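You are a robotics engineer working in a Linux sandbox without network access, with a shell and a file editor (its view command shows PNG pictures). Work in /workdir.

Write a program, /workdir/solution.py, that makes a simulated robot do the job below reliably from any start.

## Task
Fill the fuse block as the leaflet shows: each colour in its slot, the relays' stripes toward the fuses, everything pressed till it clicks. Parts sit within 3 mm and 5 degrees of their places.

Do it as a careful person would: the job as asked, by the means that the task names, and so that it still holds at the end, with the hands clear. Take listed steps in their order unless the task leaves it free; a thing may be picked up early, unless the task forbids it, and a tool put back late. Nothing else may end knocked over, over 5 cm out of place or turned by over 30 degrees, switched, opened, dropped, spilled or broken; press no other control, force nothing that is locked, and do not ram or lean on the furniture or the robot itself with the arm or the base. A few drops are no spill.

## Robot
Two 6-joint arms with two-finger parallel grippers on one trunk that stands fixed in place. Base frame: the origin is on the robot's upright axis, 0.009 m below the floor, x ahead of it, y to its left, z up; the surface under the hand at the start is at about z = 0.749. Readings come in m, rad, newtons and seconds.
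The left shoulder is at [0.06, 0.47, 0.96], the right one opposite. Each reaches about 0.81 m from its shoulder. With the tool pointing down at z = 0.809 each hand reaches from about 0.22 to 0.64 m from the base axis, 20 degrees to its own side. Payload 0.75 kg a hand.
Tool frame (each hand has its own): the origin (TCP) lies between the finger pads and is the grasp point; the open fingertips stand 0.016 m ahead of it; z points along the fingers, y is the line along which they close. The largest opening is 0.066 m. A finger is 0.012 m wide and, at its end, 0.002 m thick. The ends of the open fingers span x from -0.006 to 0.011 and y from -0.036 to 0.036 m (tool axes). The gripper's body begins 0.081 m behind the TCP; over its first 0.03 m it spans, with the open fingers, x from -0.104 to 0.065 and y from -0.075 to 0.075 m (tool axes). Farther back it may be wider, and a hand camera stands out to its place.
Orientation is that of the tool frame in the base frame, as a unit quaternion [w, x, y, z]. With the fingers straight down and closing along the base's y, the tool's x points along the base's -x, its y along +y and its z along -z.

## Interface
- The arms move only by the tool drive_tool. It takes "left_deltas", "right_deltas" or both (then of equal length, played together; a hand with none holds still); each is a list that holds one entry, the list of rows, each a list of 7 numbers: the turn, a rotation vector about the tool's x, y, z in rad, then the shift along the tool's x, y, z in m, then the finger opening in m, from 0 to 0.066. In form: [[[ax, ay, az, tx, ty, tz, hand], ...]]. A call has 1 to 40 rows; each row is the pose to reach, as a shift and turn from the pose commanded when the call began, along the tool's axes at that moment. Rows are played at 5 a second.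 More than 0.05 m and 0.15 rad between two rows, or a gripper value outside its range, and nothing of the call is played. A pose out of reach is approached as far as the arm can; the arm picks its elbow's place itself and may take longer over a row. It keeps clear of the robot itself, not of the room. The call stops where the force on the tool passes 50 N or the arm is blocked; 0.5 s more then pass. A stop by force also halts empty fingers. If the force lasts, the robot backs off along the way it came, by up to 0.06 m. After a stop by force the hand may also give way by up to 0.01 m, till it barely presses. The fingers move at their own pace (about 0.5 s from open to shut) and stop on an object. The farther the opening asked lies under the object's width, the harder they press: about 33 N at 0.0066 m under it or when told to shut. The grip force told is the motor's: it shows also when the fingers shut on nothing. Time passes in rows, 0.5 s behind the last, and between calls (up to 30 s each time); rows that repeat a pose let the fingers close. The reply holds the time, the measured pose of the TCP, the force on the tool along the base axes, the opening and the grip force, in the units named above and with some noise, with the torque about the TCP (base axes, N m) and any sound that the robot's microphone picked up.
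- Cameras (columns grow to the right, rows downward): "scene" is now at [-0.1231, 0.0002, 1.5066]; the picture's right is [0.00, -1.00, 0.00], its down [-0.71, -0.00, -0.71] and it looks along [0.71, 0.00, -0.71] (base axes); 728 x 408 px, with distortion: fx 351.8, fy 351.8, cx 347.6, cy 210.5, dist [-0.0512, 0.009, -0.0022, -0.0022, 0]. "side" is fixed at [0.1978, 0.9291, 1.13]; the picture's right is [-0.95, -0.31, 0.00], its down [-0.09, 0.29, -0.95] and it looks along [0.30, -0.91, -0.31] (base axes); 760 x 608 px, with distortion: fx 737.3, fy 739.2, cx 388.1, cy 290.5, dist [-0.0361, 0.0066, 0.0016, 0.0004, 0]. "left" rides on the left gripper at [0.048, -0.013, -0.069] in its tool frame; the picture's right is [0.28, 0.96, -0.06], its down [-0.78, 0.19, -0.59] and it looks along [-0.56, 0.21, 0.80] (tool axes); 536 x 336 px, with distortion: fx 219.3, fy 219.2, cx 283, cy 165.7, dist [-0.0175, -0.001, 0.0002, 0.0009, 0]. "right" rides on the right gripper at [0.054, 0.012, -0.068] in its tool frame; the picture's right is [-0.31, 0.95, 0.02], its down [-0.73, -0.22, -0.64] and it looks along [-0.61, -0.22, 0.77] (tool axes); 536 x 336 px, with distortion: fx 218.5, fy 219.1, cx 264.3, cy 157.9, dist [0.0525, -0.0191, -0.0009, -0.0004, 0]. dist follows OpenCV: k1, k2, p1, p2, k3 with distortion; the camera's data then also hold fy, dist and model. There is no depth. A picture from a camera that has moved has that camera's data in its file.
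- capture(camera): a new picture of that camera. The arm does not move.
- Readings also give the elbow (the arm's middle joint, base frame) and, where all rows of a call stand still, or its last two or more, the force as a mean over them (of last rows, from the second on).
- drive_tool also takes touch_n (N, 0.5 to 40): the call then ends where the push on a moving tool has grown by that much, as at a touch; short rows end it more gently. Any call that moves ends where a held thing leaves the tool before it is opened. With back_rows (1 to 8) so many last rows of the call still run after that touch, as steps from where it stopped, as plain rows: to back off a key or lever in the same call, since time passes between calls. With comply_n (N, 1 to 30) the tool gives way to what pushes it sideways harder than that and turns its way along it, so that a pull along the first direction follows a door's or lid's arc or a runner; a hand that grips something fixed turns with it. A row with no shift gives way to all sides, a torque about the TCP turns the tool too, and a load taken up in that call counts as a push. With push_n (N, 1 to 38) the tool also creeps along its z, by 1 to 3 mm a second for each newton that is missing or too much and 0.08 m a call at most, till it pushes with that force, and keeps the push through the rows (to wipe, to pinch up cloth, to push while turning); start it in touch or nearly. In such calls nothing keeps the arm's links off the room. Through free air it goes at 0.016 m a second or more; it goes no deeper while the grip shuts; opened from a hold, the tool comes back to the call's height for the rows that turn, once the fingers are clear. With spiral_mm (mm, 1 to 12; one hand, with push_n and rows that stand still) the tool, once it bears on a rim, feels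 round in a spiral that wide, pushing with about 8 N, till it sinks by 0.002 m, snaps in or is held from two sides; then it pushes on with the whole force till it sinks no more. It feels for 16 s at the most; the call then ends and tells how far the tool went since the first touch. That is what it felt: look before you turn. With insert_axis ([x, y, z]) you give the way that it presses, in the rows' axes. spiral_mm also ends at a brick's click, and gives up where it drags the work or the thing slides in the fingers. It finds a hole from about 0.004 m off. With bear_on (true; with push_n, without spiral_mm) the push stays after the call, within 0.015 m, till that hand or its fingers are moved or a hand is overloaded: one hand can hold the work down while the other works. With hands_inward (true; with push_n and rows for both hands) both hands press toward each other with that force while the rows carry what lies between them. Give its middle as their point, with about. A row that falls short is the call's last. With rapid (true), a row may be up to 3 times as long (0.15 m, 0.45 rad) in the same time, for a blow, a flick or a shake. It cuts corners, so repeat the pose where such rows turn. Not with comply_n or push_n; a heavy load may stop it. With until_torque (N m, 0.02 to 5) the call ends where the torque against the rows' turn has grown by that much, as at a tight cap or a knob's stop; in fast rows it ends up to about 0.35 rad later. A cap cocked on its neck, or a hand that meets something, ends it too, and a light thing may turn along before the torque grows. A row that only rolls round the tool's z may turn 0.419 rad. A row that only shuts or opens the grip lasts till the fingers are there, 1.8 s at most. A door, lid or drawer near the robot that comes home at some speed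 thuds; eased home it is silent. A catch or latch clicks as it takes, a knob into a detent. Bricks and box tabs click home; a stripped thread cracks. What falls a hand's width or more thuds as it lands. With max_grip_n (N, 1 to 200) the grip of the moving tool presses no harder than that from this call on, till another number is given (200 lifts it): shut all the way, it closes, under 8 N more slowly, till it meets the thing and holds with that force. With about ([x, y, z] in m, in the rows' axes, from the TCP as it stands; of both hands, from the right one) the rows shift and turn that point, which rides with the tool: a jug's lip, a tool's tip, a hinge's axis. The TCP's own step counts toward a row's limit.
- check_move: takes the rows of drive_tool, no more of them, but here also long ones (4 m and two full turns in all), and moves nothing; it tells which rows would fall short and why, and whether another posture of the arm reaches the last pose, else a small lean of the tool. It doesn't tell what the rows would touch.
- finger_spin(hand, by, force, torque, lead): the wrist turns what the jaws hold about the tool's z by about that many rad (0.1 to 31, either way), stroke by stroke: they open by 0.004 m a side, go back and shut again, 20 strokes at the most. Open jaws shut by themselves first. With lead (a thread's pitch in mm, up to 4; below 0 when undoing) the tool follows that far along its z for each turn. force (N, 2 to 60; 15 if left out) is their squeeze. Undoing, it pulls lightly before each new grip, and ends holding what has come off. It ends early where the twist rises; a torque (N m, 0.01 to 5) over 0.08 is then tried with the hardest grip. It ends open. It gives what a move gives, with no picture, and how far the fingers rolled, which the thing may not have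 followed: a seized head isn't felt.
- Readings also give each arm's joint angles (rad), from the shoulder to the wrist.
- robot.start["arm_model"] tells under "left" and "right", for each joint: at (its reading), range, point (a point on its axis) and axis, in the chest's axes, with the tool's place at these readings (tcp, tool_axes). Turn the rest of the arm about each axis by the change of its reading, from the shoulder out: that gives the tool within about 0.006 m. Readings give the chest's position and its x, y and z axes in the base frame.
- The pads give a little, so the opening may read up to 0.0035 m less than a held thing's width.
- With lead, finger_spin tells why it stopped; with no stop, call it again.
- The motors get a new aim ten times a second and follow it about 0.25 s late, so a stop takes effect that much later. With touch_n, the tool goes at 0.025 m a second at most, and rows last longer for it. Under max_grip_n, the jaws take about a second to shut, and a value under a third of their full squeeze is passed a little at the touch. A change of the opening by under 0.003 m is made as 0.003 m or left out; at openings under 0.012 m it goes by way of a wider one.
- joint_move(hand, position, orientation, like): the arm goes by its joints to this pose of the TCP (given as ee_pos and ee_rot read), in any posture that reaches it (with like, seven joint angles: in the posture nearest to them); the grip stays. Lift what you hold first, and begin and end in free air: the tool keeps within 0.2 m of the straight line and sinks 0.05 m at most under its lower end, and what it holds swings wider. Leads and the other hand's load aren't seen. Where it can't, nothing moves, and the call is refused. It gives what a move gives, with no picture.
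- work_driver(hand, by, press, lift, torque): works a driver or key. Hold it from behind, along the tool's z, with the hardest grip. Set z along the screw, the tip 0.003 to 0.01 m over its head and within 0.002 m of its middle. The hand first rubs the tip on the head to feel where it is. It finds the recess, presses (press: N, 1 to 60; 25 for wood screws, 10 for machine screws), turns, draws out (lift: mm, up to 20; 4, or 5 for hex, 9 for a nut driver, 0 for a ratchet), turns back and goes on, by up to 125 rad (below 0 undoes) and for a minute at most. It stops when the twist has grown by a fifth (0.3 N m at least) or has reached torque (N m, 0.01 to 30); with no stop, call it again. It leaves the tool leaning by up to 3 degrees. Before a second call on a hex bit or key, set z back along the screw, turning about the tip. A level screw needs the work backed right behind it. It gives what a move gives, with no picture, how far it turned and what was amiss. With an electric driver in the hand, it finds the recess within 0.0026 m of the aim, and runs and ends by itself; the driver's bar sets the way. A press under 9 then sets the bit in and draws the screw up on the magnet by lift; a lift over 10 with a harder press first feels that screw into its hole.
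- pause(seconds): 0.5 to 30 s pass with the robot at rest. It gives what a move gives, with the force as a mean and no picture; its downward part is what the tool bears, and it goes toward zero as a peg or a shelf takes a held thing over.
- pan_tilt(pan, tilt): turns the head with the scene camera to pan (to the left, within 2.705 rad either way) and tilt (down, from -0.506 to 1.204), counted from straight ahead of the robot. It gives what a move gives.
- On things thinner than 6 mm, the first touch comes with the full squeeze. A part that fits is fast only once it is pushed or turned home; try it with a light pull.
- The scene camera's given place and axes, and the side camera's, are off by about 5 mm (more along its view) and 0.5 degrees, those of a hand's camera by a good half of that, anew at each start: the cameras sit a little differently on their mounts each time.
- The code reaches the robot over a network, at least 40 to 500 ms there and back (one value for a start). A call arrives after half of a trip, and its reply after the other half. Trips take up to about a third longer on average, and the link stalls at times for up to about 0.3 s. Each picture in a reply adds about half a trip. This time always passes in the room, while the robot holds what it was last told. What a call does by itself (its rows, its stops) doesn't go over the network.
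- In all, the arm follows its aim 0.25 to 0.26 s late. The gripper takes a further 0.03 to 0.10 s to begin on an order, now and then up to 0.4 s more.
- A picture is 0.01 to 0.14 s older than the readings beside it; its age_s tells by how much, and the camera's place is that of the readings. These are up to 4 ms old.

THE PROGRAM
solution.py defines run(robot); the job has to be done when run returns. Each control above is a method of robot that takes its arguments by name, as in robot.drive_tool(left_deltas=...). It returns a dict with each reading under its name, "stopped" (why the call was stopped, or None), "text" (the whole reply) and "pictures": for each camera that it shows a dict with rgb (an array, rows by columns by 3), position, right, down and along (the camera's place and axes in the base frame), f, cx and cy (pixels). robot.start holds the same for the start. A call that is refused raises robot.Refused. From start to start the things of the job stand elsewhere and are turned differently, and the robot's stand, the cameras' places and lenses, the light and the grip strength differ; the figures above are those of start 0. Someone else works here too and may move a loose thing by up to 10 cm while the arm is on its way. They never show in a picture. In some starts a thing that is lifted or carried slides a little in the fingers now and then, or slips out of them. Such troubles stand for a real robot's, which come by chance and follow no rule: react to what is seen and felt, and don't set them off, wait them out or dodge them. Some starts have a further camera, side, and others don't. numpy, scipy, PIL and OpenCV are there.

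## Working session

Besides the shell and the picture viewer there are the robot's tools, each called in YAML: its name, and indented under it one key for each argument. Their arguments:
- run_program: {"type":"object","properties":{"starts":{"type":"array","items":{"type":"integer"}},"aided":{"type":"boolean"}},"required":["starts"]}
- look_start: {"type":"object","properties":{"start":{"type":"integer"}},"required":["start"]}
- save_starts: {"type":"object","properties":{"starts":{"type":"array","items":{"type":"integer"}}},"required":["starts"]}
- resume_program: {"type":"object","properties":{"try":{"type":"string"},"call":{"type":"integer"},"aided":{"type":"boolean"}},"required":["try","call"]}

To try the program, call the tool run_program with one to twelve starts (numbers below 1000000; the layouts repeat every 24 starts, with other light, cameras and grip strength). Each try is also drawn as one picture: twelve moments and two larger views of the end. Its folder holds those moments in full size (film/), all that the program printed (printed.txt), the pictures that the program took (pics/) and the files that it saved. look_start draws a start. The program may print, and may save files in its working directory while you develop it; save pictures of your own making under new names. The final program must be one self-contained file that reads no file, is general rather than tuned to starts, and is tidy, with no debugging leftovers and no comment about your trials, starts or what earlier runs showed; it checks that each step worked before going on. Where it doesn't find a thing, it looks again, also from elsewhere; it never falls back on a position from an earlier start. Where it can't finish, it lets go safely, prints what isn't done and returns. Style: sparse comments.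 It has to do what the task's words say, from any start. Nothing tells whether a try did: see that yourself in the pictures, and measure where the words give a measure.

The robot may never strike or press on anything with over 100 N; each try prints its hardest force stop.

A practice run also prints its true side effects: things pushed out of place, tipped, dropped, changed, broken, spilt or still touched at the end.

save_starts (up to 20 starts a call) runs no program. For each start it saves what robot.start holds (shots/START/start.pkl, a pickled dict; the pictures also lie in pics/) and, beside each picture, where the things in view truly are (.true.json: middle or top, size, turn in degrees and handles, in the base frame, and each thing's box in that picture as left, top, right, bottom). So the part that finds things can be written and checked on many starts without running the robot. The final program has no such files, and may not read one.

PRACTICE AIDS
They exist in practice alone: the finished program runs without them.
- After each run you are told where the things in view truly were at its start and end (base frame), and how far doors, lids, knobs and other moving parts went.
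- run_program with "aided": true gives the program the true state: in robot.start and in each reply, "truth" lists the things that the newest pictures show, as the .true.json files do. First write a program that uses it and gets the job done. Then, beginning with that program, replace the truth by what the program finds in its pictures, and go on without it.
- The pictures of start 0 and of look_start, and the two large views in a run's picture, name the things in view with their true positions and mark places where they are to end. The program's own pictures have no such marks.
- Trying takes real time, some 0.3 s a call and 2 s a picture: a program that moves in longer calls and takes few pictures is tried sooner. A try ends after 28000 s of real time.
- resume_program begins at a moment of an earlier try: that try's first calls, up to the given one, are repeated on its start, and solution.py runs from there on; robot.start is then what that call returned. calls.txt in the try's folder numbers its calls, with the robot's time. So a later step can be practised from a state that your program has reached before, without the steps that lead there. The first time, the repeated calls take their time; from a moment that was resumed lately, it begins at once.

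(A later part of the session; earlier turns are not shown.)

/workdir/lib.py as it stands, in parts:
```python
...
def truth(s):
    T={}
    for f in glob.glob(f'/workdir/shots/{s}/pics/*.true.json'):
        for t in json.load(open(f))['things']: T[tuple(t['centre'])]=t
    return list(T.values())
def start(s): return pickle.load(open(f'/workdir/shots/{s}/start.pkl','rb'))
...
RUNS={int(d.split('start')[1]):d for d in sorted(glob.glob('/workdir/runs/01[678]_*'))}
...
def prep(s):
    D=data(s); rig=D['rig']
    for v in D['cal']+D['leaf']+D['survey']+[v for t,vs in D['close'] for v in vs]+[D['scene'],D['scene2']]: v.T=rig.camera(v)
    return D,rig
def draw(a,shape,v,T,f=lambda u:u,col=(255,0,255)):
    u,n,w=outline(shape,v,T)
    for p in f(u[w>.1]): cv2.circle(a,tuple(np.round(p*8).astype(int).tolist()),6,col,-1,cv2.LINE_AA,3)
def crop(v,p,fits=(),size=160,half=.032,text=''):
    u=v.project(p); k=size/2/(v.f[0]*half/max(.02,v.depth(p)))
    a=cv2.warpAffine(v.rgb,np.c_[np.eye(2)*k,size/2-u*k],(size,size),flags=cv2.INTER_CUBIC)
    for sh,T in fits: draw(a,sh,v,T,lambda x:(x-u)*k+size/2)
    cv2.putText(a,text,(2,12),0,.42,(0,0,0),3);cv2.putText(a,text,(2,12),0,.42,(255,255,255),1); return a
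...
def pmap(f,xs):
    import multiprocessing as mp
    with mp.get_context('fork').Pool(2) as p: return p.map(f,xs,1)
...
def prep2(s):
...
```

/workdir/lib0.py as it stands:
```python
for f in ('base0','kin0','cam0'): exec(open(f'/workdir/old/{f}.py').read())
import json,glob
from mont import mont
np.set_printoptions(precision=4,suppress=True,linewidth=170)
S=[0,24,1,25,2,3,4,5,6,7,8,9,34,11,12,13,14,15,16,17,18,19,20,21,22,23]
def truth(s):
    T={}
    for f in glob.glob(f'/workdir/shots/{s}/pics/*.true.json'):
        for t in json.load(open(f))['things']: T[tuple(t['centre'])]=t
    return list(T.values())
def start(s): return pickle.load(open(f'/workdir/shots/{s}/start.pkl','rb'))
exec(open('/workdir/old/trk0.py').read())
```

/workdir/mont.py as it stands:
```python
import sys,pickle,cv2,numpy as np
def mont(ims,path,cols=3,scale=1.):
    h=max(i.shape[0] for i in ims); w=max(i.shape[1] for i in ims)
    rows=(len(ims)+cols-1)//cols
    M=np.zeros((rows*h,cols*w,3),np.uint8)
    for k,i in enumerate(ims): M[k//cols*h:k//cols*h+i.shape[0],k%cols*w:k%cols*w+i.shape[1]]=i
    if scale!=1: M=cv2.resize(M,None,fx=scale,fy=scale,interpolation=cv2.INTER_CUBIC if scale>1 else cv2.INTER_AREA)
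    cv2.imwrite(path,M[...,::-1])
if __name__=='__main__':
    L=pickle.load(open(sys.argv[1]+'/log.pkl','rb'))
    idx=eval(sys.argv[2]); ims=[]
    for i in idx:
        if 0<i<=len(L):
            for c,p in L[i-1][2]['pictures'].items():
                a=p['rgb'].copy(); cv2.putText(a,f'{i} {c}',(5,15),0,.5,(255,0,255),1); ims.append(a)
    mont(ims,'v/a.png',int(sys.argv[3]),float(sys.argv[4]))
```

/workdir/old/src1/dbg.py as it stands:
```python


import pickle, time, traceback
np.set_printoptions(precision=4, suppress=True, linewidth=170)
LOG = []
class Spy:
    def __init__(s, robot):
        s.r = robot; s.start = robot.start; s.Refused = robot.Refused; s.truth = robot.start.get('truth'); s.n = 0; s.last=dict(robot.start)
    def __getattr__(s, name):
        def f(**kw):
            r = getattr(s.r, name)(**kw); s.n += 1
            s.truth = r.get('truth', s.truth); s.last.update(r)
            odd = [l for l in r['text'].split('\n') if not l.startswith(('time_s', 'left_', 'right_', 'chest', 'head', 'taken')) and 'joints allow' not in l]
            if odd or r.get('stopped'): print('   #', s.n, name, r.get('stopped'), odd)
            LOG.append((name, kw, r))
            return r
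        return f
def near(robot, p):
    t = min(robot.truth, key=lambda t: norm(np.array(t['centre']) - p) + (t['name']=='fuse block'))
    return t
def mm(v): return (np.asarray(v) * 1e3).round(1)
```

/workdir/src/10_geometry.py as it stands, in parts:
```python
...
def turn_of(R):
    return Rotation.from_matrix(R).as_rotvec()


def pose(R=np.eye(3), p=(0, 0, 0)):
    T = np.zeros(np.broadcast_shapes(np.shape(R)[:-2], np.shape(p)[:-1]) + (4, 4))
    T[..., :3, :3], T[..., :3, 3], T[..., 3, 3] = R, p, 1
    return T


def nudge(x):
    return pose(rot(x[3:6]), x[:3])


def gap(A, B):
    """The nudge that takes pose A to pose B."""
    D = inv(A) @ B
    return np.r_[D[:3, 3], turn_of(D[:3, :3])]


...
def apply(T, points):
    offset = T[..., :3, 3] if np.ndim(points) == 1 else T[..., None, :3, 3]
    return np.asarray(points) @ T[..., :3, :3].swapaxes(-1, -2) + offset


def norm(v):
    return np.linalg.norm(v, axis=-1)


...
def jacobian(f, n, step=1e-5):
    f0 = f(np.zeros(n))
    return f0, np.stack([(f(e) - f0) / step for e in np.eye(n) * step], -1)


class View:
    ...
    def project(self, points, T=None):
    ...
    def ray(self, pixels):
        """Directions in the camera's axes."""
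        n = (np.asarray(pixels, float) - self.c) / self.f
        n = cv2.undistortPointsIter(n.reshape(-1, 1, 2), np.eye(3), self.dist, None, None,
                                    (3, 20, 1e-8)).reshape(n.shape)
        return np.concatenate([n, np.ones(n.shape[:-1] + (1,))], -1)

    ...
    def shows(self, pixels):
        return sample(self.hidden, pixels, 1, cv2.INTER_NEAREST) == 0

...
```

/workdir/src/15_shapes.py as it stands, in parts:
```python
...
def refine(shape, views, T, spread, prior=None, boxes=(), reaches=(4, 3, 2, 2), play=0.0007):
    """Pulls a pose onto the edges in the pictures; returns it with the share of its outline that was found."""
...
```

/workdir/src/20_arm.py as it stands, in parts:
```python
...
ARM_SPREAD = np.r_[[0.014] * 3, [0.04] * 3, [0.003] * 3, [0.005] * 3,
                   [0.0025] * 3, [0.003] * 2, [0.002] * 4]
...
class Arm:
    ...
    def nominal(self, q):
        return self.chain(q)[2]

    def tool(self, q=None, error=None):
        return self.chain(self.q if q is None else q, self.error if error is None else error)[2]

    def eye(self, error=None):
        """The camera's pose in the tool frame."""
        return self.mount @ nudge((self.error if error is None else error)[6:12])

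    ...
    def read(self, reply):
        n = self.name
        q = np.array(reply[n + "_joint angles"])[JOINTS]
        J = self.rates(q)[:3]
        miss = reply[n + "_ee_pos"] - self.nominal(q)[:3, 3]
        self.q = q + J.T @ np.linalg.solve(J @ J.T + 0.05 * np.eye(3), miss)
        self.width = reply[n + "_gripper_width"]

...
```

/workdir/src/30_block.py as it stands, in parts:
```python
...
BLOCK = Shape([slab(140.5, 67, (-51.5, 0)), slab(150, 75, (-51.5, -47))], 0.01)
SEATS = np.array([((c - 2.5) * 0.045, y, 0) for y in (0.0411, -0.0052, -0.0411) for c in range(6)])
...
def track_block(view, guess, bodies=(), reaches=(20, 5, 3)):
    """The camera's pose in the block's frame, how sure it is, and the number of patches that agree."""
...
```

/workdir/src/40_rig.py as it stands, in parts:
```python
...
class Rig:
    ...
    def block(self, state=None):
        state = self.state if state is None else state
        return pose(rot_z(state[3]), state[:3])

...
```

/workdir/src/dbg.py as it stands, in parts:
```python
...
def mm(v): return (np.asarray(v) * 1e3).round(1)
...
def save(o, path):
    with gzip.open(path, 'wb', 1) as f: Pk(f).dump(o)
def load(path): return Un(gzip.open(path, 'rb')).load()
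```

```bash
cd /workdir && cat > t5.py <<'E'
exec(open('lib.py').read())
def one(s):
    D,rig=prep(s); cl=pickle.load(open(f'cache/close{s}.pkl','rb')); out=[]
    b=[t for t in truth(s) if t['name']=='fuse block'][0]
    for arm in rig.arms:
        B=[];P=[]
        for v in D['cal']+D['survey']:
            if v.arm is arm:
                T,N,c=track_block(v,inv(rig.block()@pose(p=[-.045*(s==13),0,0]))@v.T)
                if c>=6: B.append((v.q,T,N))
        for n,T,us,e,a in cl:
            t,vs=D['close'][n]
            if a==arm.name: P+=[(v.q,v.ray(u),T[:3,3]-e) for v,u in zip(vs,us)]
        out.append((s,arm,B,P,rig.block()@pose(p=[-.045*(s==13),0,0])))
    save(out,f'cache/cal{s}.pkl')
if not os.path.exists('cache/cal34.pkl'): pmap(one,sorted(RUNS))
O=[o for s in sorted(RUNS) if s!=2 for o in load(f'cache/cal{s}.pkl')]
def fit(o,ex):
    s,arm,B,P,blk=o
    Q=np.array([b[0] for b in B]+[p[0] for p in P]); L=np.array([arm.load(q) for q in Q])
    W=[np.linalg.cholesky(inv(b[2]+np.diag([.0003]*3+[.0015]*3)**2)).T for b in B]
    F={'gain':(Q-Q.mean(0))*.01,'sag':L*[0,.002,.002,.02,.02,.03],'play':np.tanh(L/[1,.5,.5,.05,.05,.05])*.005,'sin':np.sin(Q)*.005,'cos':np.cos(Q)*.005}
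    n=21+6+6+6*len(ex)
    def f(x):
        e=x[:21]*ARM_SPREAD; q=Q+sum(F[k]*x[33+6*i:39+6*i] for i,k in enumerate(ex))
        C=arm.tool(q,e)@arm.eye(e); bl=blk@nudge(x[21:27]*[.02,.02,.02,0,0,.05]); G=nudge(x[27:33]*[.01,.01,.005,0,0,.01])
        r=[w@gap(bl@b[1],c) for w,b,c in zip(W,B,C)]
        c=np.array([apply(inv(c)@G,p[2]) for p,c in zip(P,C[len(B):])]); r2=(c-np.array([p[1] for p in P])*c[:,2:])[:,:2]/.0006
        return np.r_[np.concatenate(r),(r2/(1+(norm(r2)[:,None]/3)**2)**.25).ravel(),x]
    x=np.zeros(n)
    for _ in range(4):
        r,J=jacobian(lambda d:f(x+d),n,1e-3); x-=np.linalg.lstsq(J,r,rcond=None)[0]
    r=f(x); k=6*len(B)
    return (r[:k]**2).sum()/len(B),np.median(abs(r[k:-n]))*1.48*.6,(r**2).sum()+np.linalg.slogdet(J.T@J)[1],x
def go(ex):
    R=[fit(o,ex) for o in O]; i=[k for k,o in enumerate(O) if o[0]==16][1]
    print(ex,np.mean([r[:3] for r in R],0),np.max([r[:3] for r in R],0),np.array(R[i][:3]),'\n  rms',np.sqrt(np.mean([r[3]**2 for r in R],0)).round(1)[33*bool(ex):],'mean',np.mean([r[3] for r in R],0).round(1)[33*bool(ex):],R[i][3][33:].round(1))
pmap(go,[(),('gain',),('sag',),('play',),('sin','cos')])
E
timeout 570 python t5.py
```

```text
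('gain',) [  33.9264    8.8256 5122.7595] [ 123.0616   11.9199 9156.2483] [  23.9987    8.8709 3143.9997] 
  rms [1.  2.3 1.4 0.1 0.6 0.1] mean [ 0.4  1.5  0.9 -0.1  0.1 -0.1] [ 0.5  3.1  1.7 -0.1  0.9  0. ]
() [  30.7633    8.9896 5152.4383] [ 113.6052   12.4274 9149.0733] [  21.4528    9.2898 3148.7482] 
  rms [ 4.5  1.1  1.1  1.   0.7  0.9  1.1  0.9  4.   2.2  1.3  1.   0.9  1.3  6.7  1.3  1.2  1.8  0.6  2.2  2.3  1.2  1.4  1.5  0.   0.   1.3  3.5  4.9 13.7  0.   0.   4.2] mean [ 0.8  0.4  0.  -0.1  0.   0.1  0.6  0.1  3.3  1.7 -0.6 -0.5  0.4  0.1 -6.5 -0.1  0.5  0.9 -0.   1.3  1.4  0.  -0.1 -1.4 -0.   0.   0.  -1.6 -0.4 13.4  0.   0.   0.5] []
('sag',) [  33.4389    8.8551 5108.3475] [ 119.1265   11.9074 9121.7818] [  19.711     8.5147 3048.676 ] 
  rms [0.  0.8 2.9 0.6 0.5 0.4] mean [-0.   0.6 -2.3  0.2 -0.4 -0.1] [ 0.   1.4 -7.4  0.  -0.7 -0.5]
('play',) [  32.7165    8.9484 5131.612 ] [ 124.6712   12.2812 9134.4465] [  18.617     9.0821 3096.1149] 
  rms [0.  0.4 0.4 0.5 0.8 1.2] mean [ 0.   0.1  0.  -0.  -0.6 -0.2] [ 0.   1.4 -1.1  0.2 -1.4 -1.2]
('sin', 'cos') [  33.9263    8.7847 5092.0287] [ 118.2761   12.0129 9125.8355] [  20.5579    8.7712 3104.962 ] 
  rms [2.  1.8 1.7 0.6 1.1 1.3 2.1 1.6 1.7 0.6 1.  0.6] mean [-0.3  1.5  0.4 -0.1 -0.7 -1.1 -0.9 -1.  -1.  -0.2 -0.2 -0.1] [-2.5  2.5 -3.3 -0.7 -0.2  0.2 -3.6 -0.7 -3.1  0.3 -0.7  0.2]
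```

```bash
cd /workdir && sed -i 's/us=\[v.project(\(refine.*\)) for v in vs\]/us=[v.ray(v.project(\1)) for v in vs]/' t4.py && sed -i 's/v.ray(u),T/u,T/' t5.py && python t4.py >/dev/null && rm cache/cal* && timeout 330 python t5.py
```

```text
() [  2.1799   0.4146 179.2101] [ 11.5743   3.0241 402.5796] [ 11.5743   3.0241 402.5796] 
  rms [0.7 0.3 0.5 1.1 0.7 0.9 0.6 0.7 1.1 0.7 0.5 0.4 0.1 0.1 0.1 0.8 1.2 0.3 0.2 0.5 0.4 0.2 0.2 0.  0.  0.  0.1 0.5 0.2 0.2 0.  0.  0.4] mean [ 0.   0.1 -0.  -0.1  0.1  0.  -0.1 -0.1  0.1  0.  -0.1 -0.   0.   0.   0.   0.2 -0.4  0.   0.   0.2  0.2 -0.   0.   0.  -0.   0.  -0.  -0.   0.  -0.   0.   0.   0.1] []
('gain',) [  1.7545   0.4085 202.7722] [  8.4987   3.423  473.3   ] [  8.4987   3.423  473.3   ] 
  rms [0.1 0.4 0.3 0.  0.2 0. ] mean [0.  0.1 0.1 0.  0.1 0. ] [ 0.2 -1.8 -1.  -0.  -0.   0. ]
('sag',) [  1.8693   0.4124 191.0877] [  5.4845   3.6208 442.9876] [  5.4845   3.6208 442.9876] 
  rms [0.  0.1 0.4 0.2 0.1 0.1] mean [-0.  -0.  -0.1  0.  -0.  -0. ] [-0.  -0.7  1.4  0.6 -0.6 -0. ]
('play',) [  2.0181   0.4083 185.5415] [  9.1916   2.9235 379.1229] [  9.1916   2.9235 379.1229] 
  rms [0.  0.1 0.2 0.1 0.1 0.2] mean [-0.   0.  -0.  -0.  -0.1  0. ] [ 0.   0.4 -0.2  0.4 -0.5  0.5]
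('sin', 'cos') [  1.5909   0.4024 197.9898] [  6.5402   3.6411 481.9376] [  6.5402   3.6411 481.9376] 
  rms [0.3 0.3 0.3 0.3 0.3 0.2 0.4 0.4 0.3 0.2 0.3 0.2] mean [ 0.   0.1  0.  -0.   0.   0.  -0.  -0.1 -0.2  0.1 -0.2  0.1] [ 0.1 -0.8 -0.5 -1.4  0.3  0.9 -1.5  1.   0.3 -0.  -0.2 -0.3]
```

```bash
cd /workdir && sed '/^pmap(go/d' t5.py > t6.py && cat >> t6.py <<'E'
o=[o for o in O if o[0]==16][1]
print(np.sort([fit(x,())[0] for x in O])[-6:], np.sort([fit(x,())[1] for x in O])[-6:])
ARM_SPREAD*=6
r=fit(o,()); print(r[:3],(r[3][:21]*6).round(1))
D,rig=prep(16)
for v in (D['cal'][0],D['cal'][6]): print(v.f,v.c,v.dist,v.arm.mount[:3,3])
st=start(16); print(st['right_joint angles'],st['chest position'],st['chest axes'],st['pictures']['right']['f'])
for n,T,us,e,a in pickle.load(open('cache/close16.pkl','rb')): print(n,a,mm(e))
ims=[]
for t,vs in D['close'][-6:]: ims+=[crop(v,np.array(t['centre'])+[-.009,.002,-.004],half=.04) for v in vs]
mont(ims,'v/a.png',9)
E
python t6.py; grep -n "right" runs/018_start16/calls.txt | head -3; sed -n 88,104p runs/018_start16/calls.txt
```

```text
[ 3.2905  3.3585  3.3657  3.5017  4.4061 11.5743] [0.5054 0.5285 0.5328 0.5366 0.5485 3.0241]
(np.float64(10.211128629725968), np.float64(3.4370942467732077), np.float64(484.58907050073856)) [-1.2  1.6 -1.4  1.   2.  -0.8  0.4  0.5 -1.9 -0.4  0.6  0.2  4.6  0.9  0.4 -1.2  0.2  0.3 -0.5 -6.5 -2.1]
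[199.5 199.6] [283.2 171.2] [ 0.0401 -0.0095 -0.0007  0.0016  0.    ] [ 0.0468 -0.0124 -0.0704]
[211.7 212. ] [267.6 162.6] [-0.0157  0.0066  0.0006 -0.0017  0.    ] [ 0.0519  0.0096 -0.0701]
[0.949, 0.489, 0.0, 1.166, 0.0, 1.513, 0.944] [0.0001, -0.0001, 0.9601] [[1.0, 0.0, 0.0], [0.0, 1.0, 0.0], [0.0, 0.0, 1.0]] 211.7
0 left [-9.1  1.5 -4.6]
1 left [-10.1   3.2  -5.7]
2 left [-7.1  0.8 -5. ]
5 left [-7.3  2.8 -4. ]
6 left [-7.9  3.5 -4.9]
7 left [-7.6  2.  -4.4]
8 left [-8.6  0.8 -5.3]
9 right [-11.9   1.   -7.5]
11 right [-10.3   2.3  -4.9]
14 right [-10.4   4.5  -4.4]
88 127.9 s drive_tool
89 128.1 s capture
90 129.9 s drive_tool
91 130.1 s capture
92 132.2 s drive_tool
93 132.3 s capture
94 135.0 s drive_tool
95 138.5 s drive_tool
96 138.7 s capture
97 144.6 s drive_tool
98 144.8 s capture
99 147.9 s drive_tool
100 148.1 s capture
101 154.0 s drive_tool
102 154.2 s capture
103 157.4 s drive_tool
104 157.6 s capture
```

View /workdir/v/a.png

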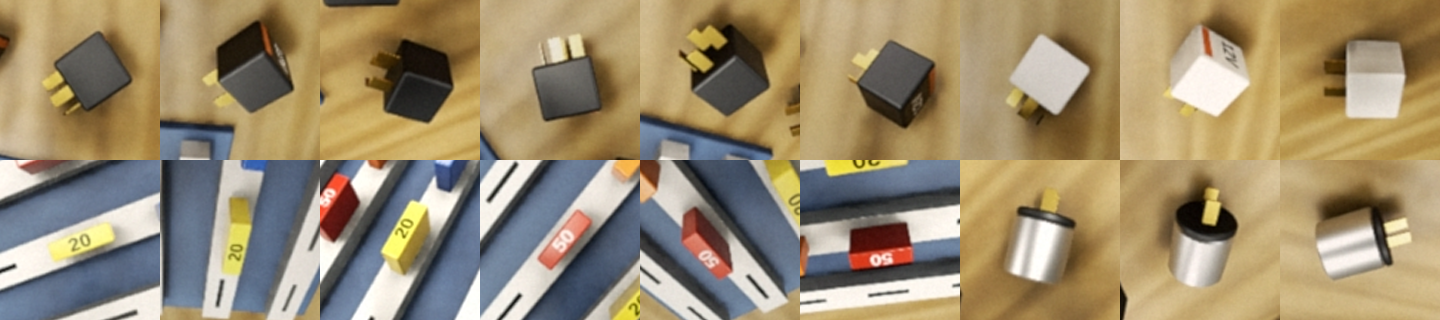

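```bash
cd /workdir && cat > t6.py <<'E'
exec(open('lib.py').read())
def one(s):
    D,rig=prep(s); o=[]
    for arm in rig.arms:
        vs=[v for v in D['cal']+D['survey']+[v for t,vs in D['close'] for v in vs] if v.arm is arm]
        E=np.array([v.given[:3,3]-(arm.nominal(v.q)@arm.mount)[:3,3] for v in vs]); o.append(mm(np.percentile(norm(E),(50,100))))
        if s==16 and arm.name=='right': print(mm(E[:16]).T)
    print(s,*o,end='; ',flush=True)
pmap(one,sorted(RUNS))
E
python t6.py; python - <<'E'
import pickle
L=pickle.load(open('/workdir/runs/006_start0/log.pkl','rb'))
for n,kw,r in L:
    if n=='capture': print(r.keys(), r['text'], [p.keys() for p in r['pictures'].values()]); break
E
```

```text
0 [0.4 0.8] [0.4 0.7]; 1 [0.4 0.9] [0.4 0.9]; 2 [0.3 0.7] [0.3 1.2]; 3 [0.5 0.8] [0.4 0.8]; 4 [0.4 0.8] [0.4 0.7]; 5 [0.4 1.2] [0.3 1.3]; 6 [0.5 1.4] [0.4 1.6]; 7 [0.3 0.8] [0.3 1. ]; 8 [0.4 0.7] [0.4 1.1]; 9 [0.3 0.6] [0.4 0.8]; 11 [0.4 0.7] [0.4 0.9]; 12 [0.5 0.9] [0.3 0.7]; 13 [0.4 1. ] [0.5 1.3]; 14 [0.5 0.8] [0.3 0.6]; 15 [0.4 1.2] [0.5 1.4]; [[ 0.1 -0.4 -0.4  0.1  0.2 -0.4 -0.4 -0.1 -0.1 -0.6 -0.1  0.4  0.  -0.   0.2  0. ]
 [ 0.3  0.1  0.3 -0.3  0.   0.1  0.2 -0.1  0.1 -0.   0.2 -0.2  0.1  0.1 -0.2  0.4]
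 [ 0.5 -0.1 -0.1  0.2  0.3  0.2  0.2 -0.   0.4 -0.   0.2  0.2  0.6  0.1  0.2  0.7]]
16 [0.4 1.6] [0.4 0.8]; 17 [0.4 0.8] [0.6 1.7]; 18 [0.5 1.3] [0.4 1.5]; 19 [0.4 1.2] [0.5 1. ]; 20 [0.4 1.1] [0.3 0.7]; 21 [0.3 0.8] [0.4 0.9]; 22 [0.4 1.1] [0.4 1.4]; 23 [0.4 3.3] [0.5 1.7]; 34 [0.3 1. ] [0.5 1.1]; dict_keys(['stopped', 'text', 'taken', 'truth', 'pictures']) taken [dict_keys(['position', 'right', 'down', 'along', 'f', 'cx', 'cy', 'fy', 'dist', 'model', 'age_s', 'rgb'])]
```

```bash
cd /workdir && ls runs/018_start16/pics | head -5; cat > t6.py <<'E'
exec(open('lib.py').read())
for s in sorted(RUNS):
    L=[l.split() for l in open(RUNS[s]+'/calls.txt') if l[0].isdigit()]
    d=[float(b[1])-float(a[1]) for a,b in zip(L,L[1:]) if b[3]=='capture']
    ag={c:[json.load(open(f)).get('age_s') for f in sorted(glob.glob(RUNS[s]+f'/pics/*{c}.json'))[1:4]] for c in ('left','right')}
    print(s,round(np.median(d),2),ag,[p.get('age_s') for p in start(s)['pictures'].values()])
E
python t6.py
```

```text
000_left.json
000_left.png
000_right.json
000_right.png
000_scene.json
0 0.1 {'left': [0.121, 0.117, 0.11], 'right': [0.092, 0.107, 0.104]} [0.104, 0.109, 0.12, 0.111]
1 0.2 {'left': [0.043, 0.04, 0.027], 'right': [0.032, 0.046, 0.035]} [0.016, 0.02, 0.033, 0.079]
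2 0.1 {'left': [0.044, 0.026, 0.049], 'right': [0.021, 0.03, 0.039]} [0.04, 0.038, 0.046, 0.097]
3 0.2 {'left': [0.121, 0.105, 0.11], 'right': [0.119, 0.1, 0.113]} [0.128, 0.112, 0.112, 0.11]
4 0.1 {'left': [0.105, 0.109, 0.109], 'right': [0.098, 0.114, 0.092]} [0.091, 0.099, 0.09, 0.096]
5 0.2 {'left': [0.031, 0.04, 0.019], 'right': [0.029, 0.047, 0.041]} [0.044, 0.051, 0.032, 0.105]
6 0.4 {'left': [0.12, 0.111, 0.112], 'right': [0.127, 0.109, 0.116]} [0.134, 0.113, 0.115, 0.113]
7 0.2 {'left': [0.03, 0.021, 0.041], 'right': [0.041, 0.02, 0.046]} [0.036, 0.019, 0.046, 0.016]
8 0.1 {'left': [0.043, 0.019, 0.036], 'right': [0.027, 0.036, 0.035]} [0.039, 0.041, 0.02, 0.018]
9 0.1 {'left': [0.035, 0.021, 0.032], 'right': [0.041, 0.02, 0.034]} [0.032, 0.043, 0.02, 0.043]
11 0.0 {'left': [0.035, 0.033, 0.049], 'right': [0.03, 0.032, 0.024]} [0.055, 0.053, 0.047, 0.049]
12 0.1 {'left': [0.025, 0.053, 0.032], 'right': [0.052, 0.026, 0.035]} [0.022, 0.028, 0.048, 0.021]
13 0.3 {'left': [0.038, 0.031, 0.035], 'right': [0.022, 0.037, 0.049]} [0.03, 0.048, 0.043, 0.049]
14 0.05 {'left': [0.033, 0.04, 0.043], 'right': [0.022, 0.018, 0.016]} [0.018, 0.045, 0.02, 0.014]
15 0.3 {'left': [0.048, 0.042, 0.031], 'right': [0.049, 0.05, 0.02]} [0.027, 0.05, 0.05, 0.111]
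16 0.2 {'left': [0.036, 0.047, 0.05], 'right': [0.053, 0.054, 0.023]} [0.055, 0.027, 0.042, 0.05]
17 0.2 {'left': [0.027, 0.037, 0.035], 'right': [0.039, 0.041, 0.032]} [0.055, 0.052, 0.045, 0.058]
18 0.2 {'left': [0.051, 0.044, 0.049], 'right': [0.036, 0.04, 0.035]} [0.043, 0.023, 0.044, 0.098]
19 0.1 {'left': [0.081, 0.08, 0.077], 'right': [0.083, 0.065, 0.082]} [0.093, 0.074, 0.072, 0.064]
20 0.1 {'left': [0.024, 0.031, 0.033], 'right': [0.027, 0.048, 0.044]} [0.028, 0.039, 0.032, 0.035]
21 0.2 {'left': [0.021, 0.02, 0.024], 'right': [0.045, 0.038, 0.018]} [0.028, 0.037, 0.035, 0.121]
22 0.1 {'left': [0.034, 0.027, 0.037], 'right': [0.024, 0.024, 0.045]} [0.037, 0.053, 0.045, 0.043]
23 0.4 {'left': [0.064, 0.081, 0.069], 'right': [0.094, 0.065, 0.069]} [0.08, 0.062, 0.089, 0.069]
34 0.2 {'left': [0.05, 0.028, 0.045], 'right': [0.017, 0.024, 0.043]} [0.02, 0.024, 0.044, 0.075]
```

```bash
cd /workdir && cat > t6.py <<'E'
exec(open('lib.py').read())
D,rig=prep2(16); arm=rig.arms[1]; last=None
sh,TT=[t for t in rig.trays if t[1][1,3]<0][0]
for v in D['cal']+D['leaf']+D['survey']+[v for t,vs in D['close'] for v in vs]:
    if v.arm is arm:
        T,N,c=track_block(v,inv(rig.block())@v.T); d=(v.q-last).round(2) if last is not None else None; last=v.q
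        if c>5: C=rig.block()@T; print('B',c,mm(C[:3,3]-v.T[:3,3]),mm(turn_of(C[:3,:3]@v.T[:3,:3].T)),v.q.round(2),d)
        elif v.shows(v.project(apply(TT,sh.points))).mean()>.3:
            T,s=refine(sh,[v],TT,[.01,.01,.01,1e-4,1e-4,.02],play=1e-5,reaches=(10,8,6,4,3,2)); print('T',round(s,2),mm(TT[:3,3]-T[:3,3]),mm(turn_of(TT[:3,:3]@T[:3,:3].T))[2],v.q.round(2),d)
E
python t6.py
```

```text
B 22 [ 0.5 -0.1  0.6] [-3.5 -0.7 -5.3] [0.63 0.86 0.92 0.66 1.01 1.94] None
B 34 [ 1.1 -0.   0.1] [ 1.8 -4.8 -0.8] [ 0.93  0.64  1.76 -2.83  0.25 -0.25] [ 0.29 -0.22  0.84 -3.49 -0.76 -2.18]
B 31 [ 0.7  0.6 -0.7] [0.2 2.4 1.3] [ 1.    0.74  1.32 -0.66  0.44 -2.19] [ 0.08  0.1  -0.44  2.18  0.18 -1.95]
B 32 [ 0.1  0.5 -0.3] [-0.7  4.6 -0.4] [0.78 0.65 1.74 2.35 0.29 0.62] [-0.23 -0.09  0.42  3.   -0.15  2.81]
B 27 [0.8 0.  0.6] [ 1.3 -3.6 -1.5] [0.83 0.75 1.34 0.37 0.31 2.6 ] [ 0.05  0.1  -0.4  -1.97  0.03  1.98]
B 30 [-0.2  0.1  0.4] [-0.9  2.6  2.5] [ 1.01  1.    0.55 -0.28  1.25  0.79] [ 0.19  0.25 -0.79 -0.65  0.94 -1.81]
T 0.77 [-5.   0.6 -2.6] 10.4 [0.35 0.97 0.52 0.31 1.53 1.69] [-0.29 -0.1  -0.15  0.5   1.06  1.47]
T 0.73 [ 8.9 -8.1 -1.3] -7.7 [0.5  0.68 1.07 0.25 1.5  1.01] [ 0.14 -0.28  0.55 -0.06 -0.03 -0.69]
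T 0.55 [ 6.7 -8.1  0.9] -25.0 [0.8  0.6  1.21 0.26 1.43 1.03] [ 0.31 -0.08  0.14  0.01 -0.07  0.03]
T 0.5 [ 5.8 -4.3 -1.6] -8.9 [0.52 0.23 1.83 0.13 1.3  0.48] [-0.28 -0.38  0.63 -0.13 -0.13 -0.55]
T 0.66 [ 9.3 -7.1 -1.4] -2.8 [ 0.42  0.41  1.49 -0.1   1.32 -0.34] [ 0.37  0.26 -0.46 -0.08  0.01 -0.39]
T 0.62 [ -7.5 -23.7  20.2] -10.9 [ 0.18  0.55  1.3  -0.24  1.5  -0.57] [-0.24  0.14 -0.19 -0.14  0.17 -0.24]
B 6 [3.5 3.3 1. ] [-3.3 15.7  2.6] [ 0.38  0.77  0.85 -0.17  1.54 -0.92] [ 0.2   0.22 -0.45  0.06  0.04 -0.35]
T 0.8 [-0.   1.9 -2.9] 7.0 [ 0.22  0.93  0.6  -0.39  1.49 -1.61] [-0.16  0.16 -0.25 -0.21 -0.04 -0.7 ]
T 0.74 [ 2.   0.7 -1.8] 6.4 [ 0.42  0.9   0.67 -0.32  1.28 -2.16] [ 0.2  -0.03  0.07  0.07 -0.22 -0.55]
T 0.53 [ -6.5 -11.7   5.5] -4.6 [ 0.55  0.61  1.56 -0.65  0.97 -1.2 ] [ 0.13 -0.29  0.89 -0.33 -0.31  0.96]
T 0.41 [ -0.5 -10.6   4.6] -0.0 [ 0.19  0.67  1.39  0.14  1.07 -1.97] [-0.36  0.06 -0.17  0.79  0.1  -0.77]
T 0.46 [ 1.4 -6.4  0.4] -0.6 [ 0.27  0.84  1.07  0.01  1.32 -2.88] [ 0.08  0.17 -0.32 -0.13  0.26 -0.9 ]
T 0.53 [ 2.6 -8.   4.9] -7.6 [ 0.4   0.57  1.65 -0.62  0.48 -2.03] [ 0.13 -0.27  0.58 -0.63 -0.85  0.85]
T 0.67 [ 1.8  0.4 -1.2] 0.5 [ 0.18  1.01  0.73  0.1   1.42 -2.18] [-0.21  0.44 -0.92  0.73  0.95 -0.15]
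T 0.24 [-4.5 -5.6  4.4] 21.2 [ 0.84  0.61  1.57 -0.58  1.11 -0.99] [ 0.15 -0.37  0.39  0.52 -0.2  -0.03]
T 0.21 [ 6.  12.1 -8.4] -28.2 [ 0.45  0.53  1.65  0.17  0.91 -1.75] [-0.38 -0.08  0.08  0.75 -0.2  -0.76]
T 0.3 [ 2.4 -3.9  3.3] 7.2 [ 0.64  0.63  1.48 -0.54  0.57 -2.15] [ 0.12 -0.06  0.14 -0.59 -0.61  0.5 ]
B 19 [-5.1  7.1  0.3] [-3.8  1.7  6.5] [ 0.42  0.99  0.72  0.14  1.37 -1.68] [-0.21  0.36 -0.76  0.68  0.8   0.47]
T 0.33 [-0.4 -2.8  1. ] -2.5 [ 0.91  1.04  0.98 -1.09  1.34 -1.09] [ 0.48  0.05  0.26 -1.23 -0.03  0.6 ]
T 0.42 [ 2.7 -4.6  0. ] -1.3 [ 0.67  0.93  0.91 -0.56  1.06 -1.76] [-0.24 -0.12 -0.08  0.53 -0.28 -0.67]
T 0.51 [-1.4 -3.1  4.8] 3.1 [ 0.44  0.98  0.74  0.1   1.23 -0.89] [-0.23  0.05 -0.17  0.67  0.17  0.86]
T 0.29 [-6.6 -3.   6.3] 18.0 [ 0.54  0.91  0.87 -0.09  1.1   0.3 ] [ 0.11 -0.07  0.14 -0.19 -0.13  1.2 ]
T 0.56 [ 8.4 -7.1  0.2] -3.1 [ 1.01  0.65  1.41 -0.23  0.94  1.37] [ 0.29 -0.35  0.62 -0.61 -0.63  0.42]
B 23 [ 2.6 -1.3  0.2] [-1.6  6.1 -4.1] [ 0.92  0.52  1.65 -0.06  0.71  0.16] [-0.09 -0.13  0.24  0.16 -0.23 -1.21]
```

```bash
cd /workdir && cat > t6.py <<'E'
exec(open('lib.py').read())
D,rig=prep2(16); arm=rig.arms[1]; last=None
sh,TT=[t for t in rig.trays if t[1][1,3]<0][0]; ims=[]
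vs=[v for v in D['cal']+D['leaf']+D['survey']+[v for t,vs in D['close'] for v in vs] if v.arm is arm]
for i in (0,5,7,8,9,27):
    v=vs[i]; a=v.rgb.copy(); draw(a,sh,v,TT); draw(a,BLOCK,v,rig.block())
    for u in v.project(apply(rig.block(),SEATS)): cv2.circle(a,tuple(u.round().astype(int).tolist()),2,(0,255,0),-1)
    ims.append(a)
mont(ims,'v/a.png',3,1.2)
E
python t6.py
```

```text
(no output)
```

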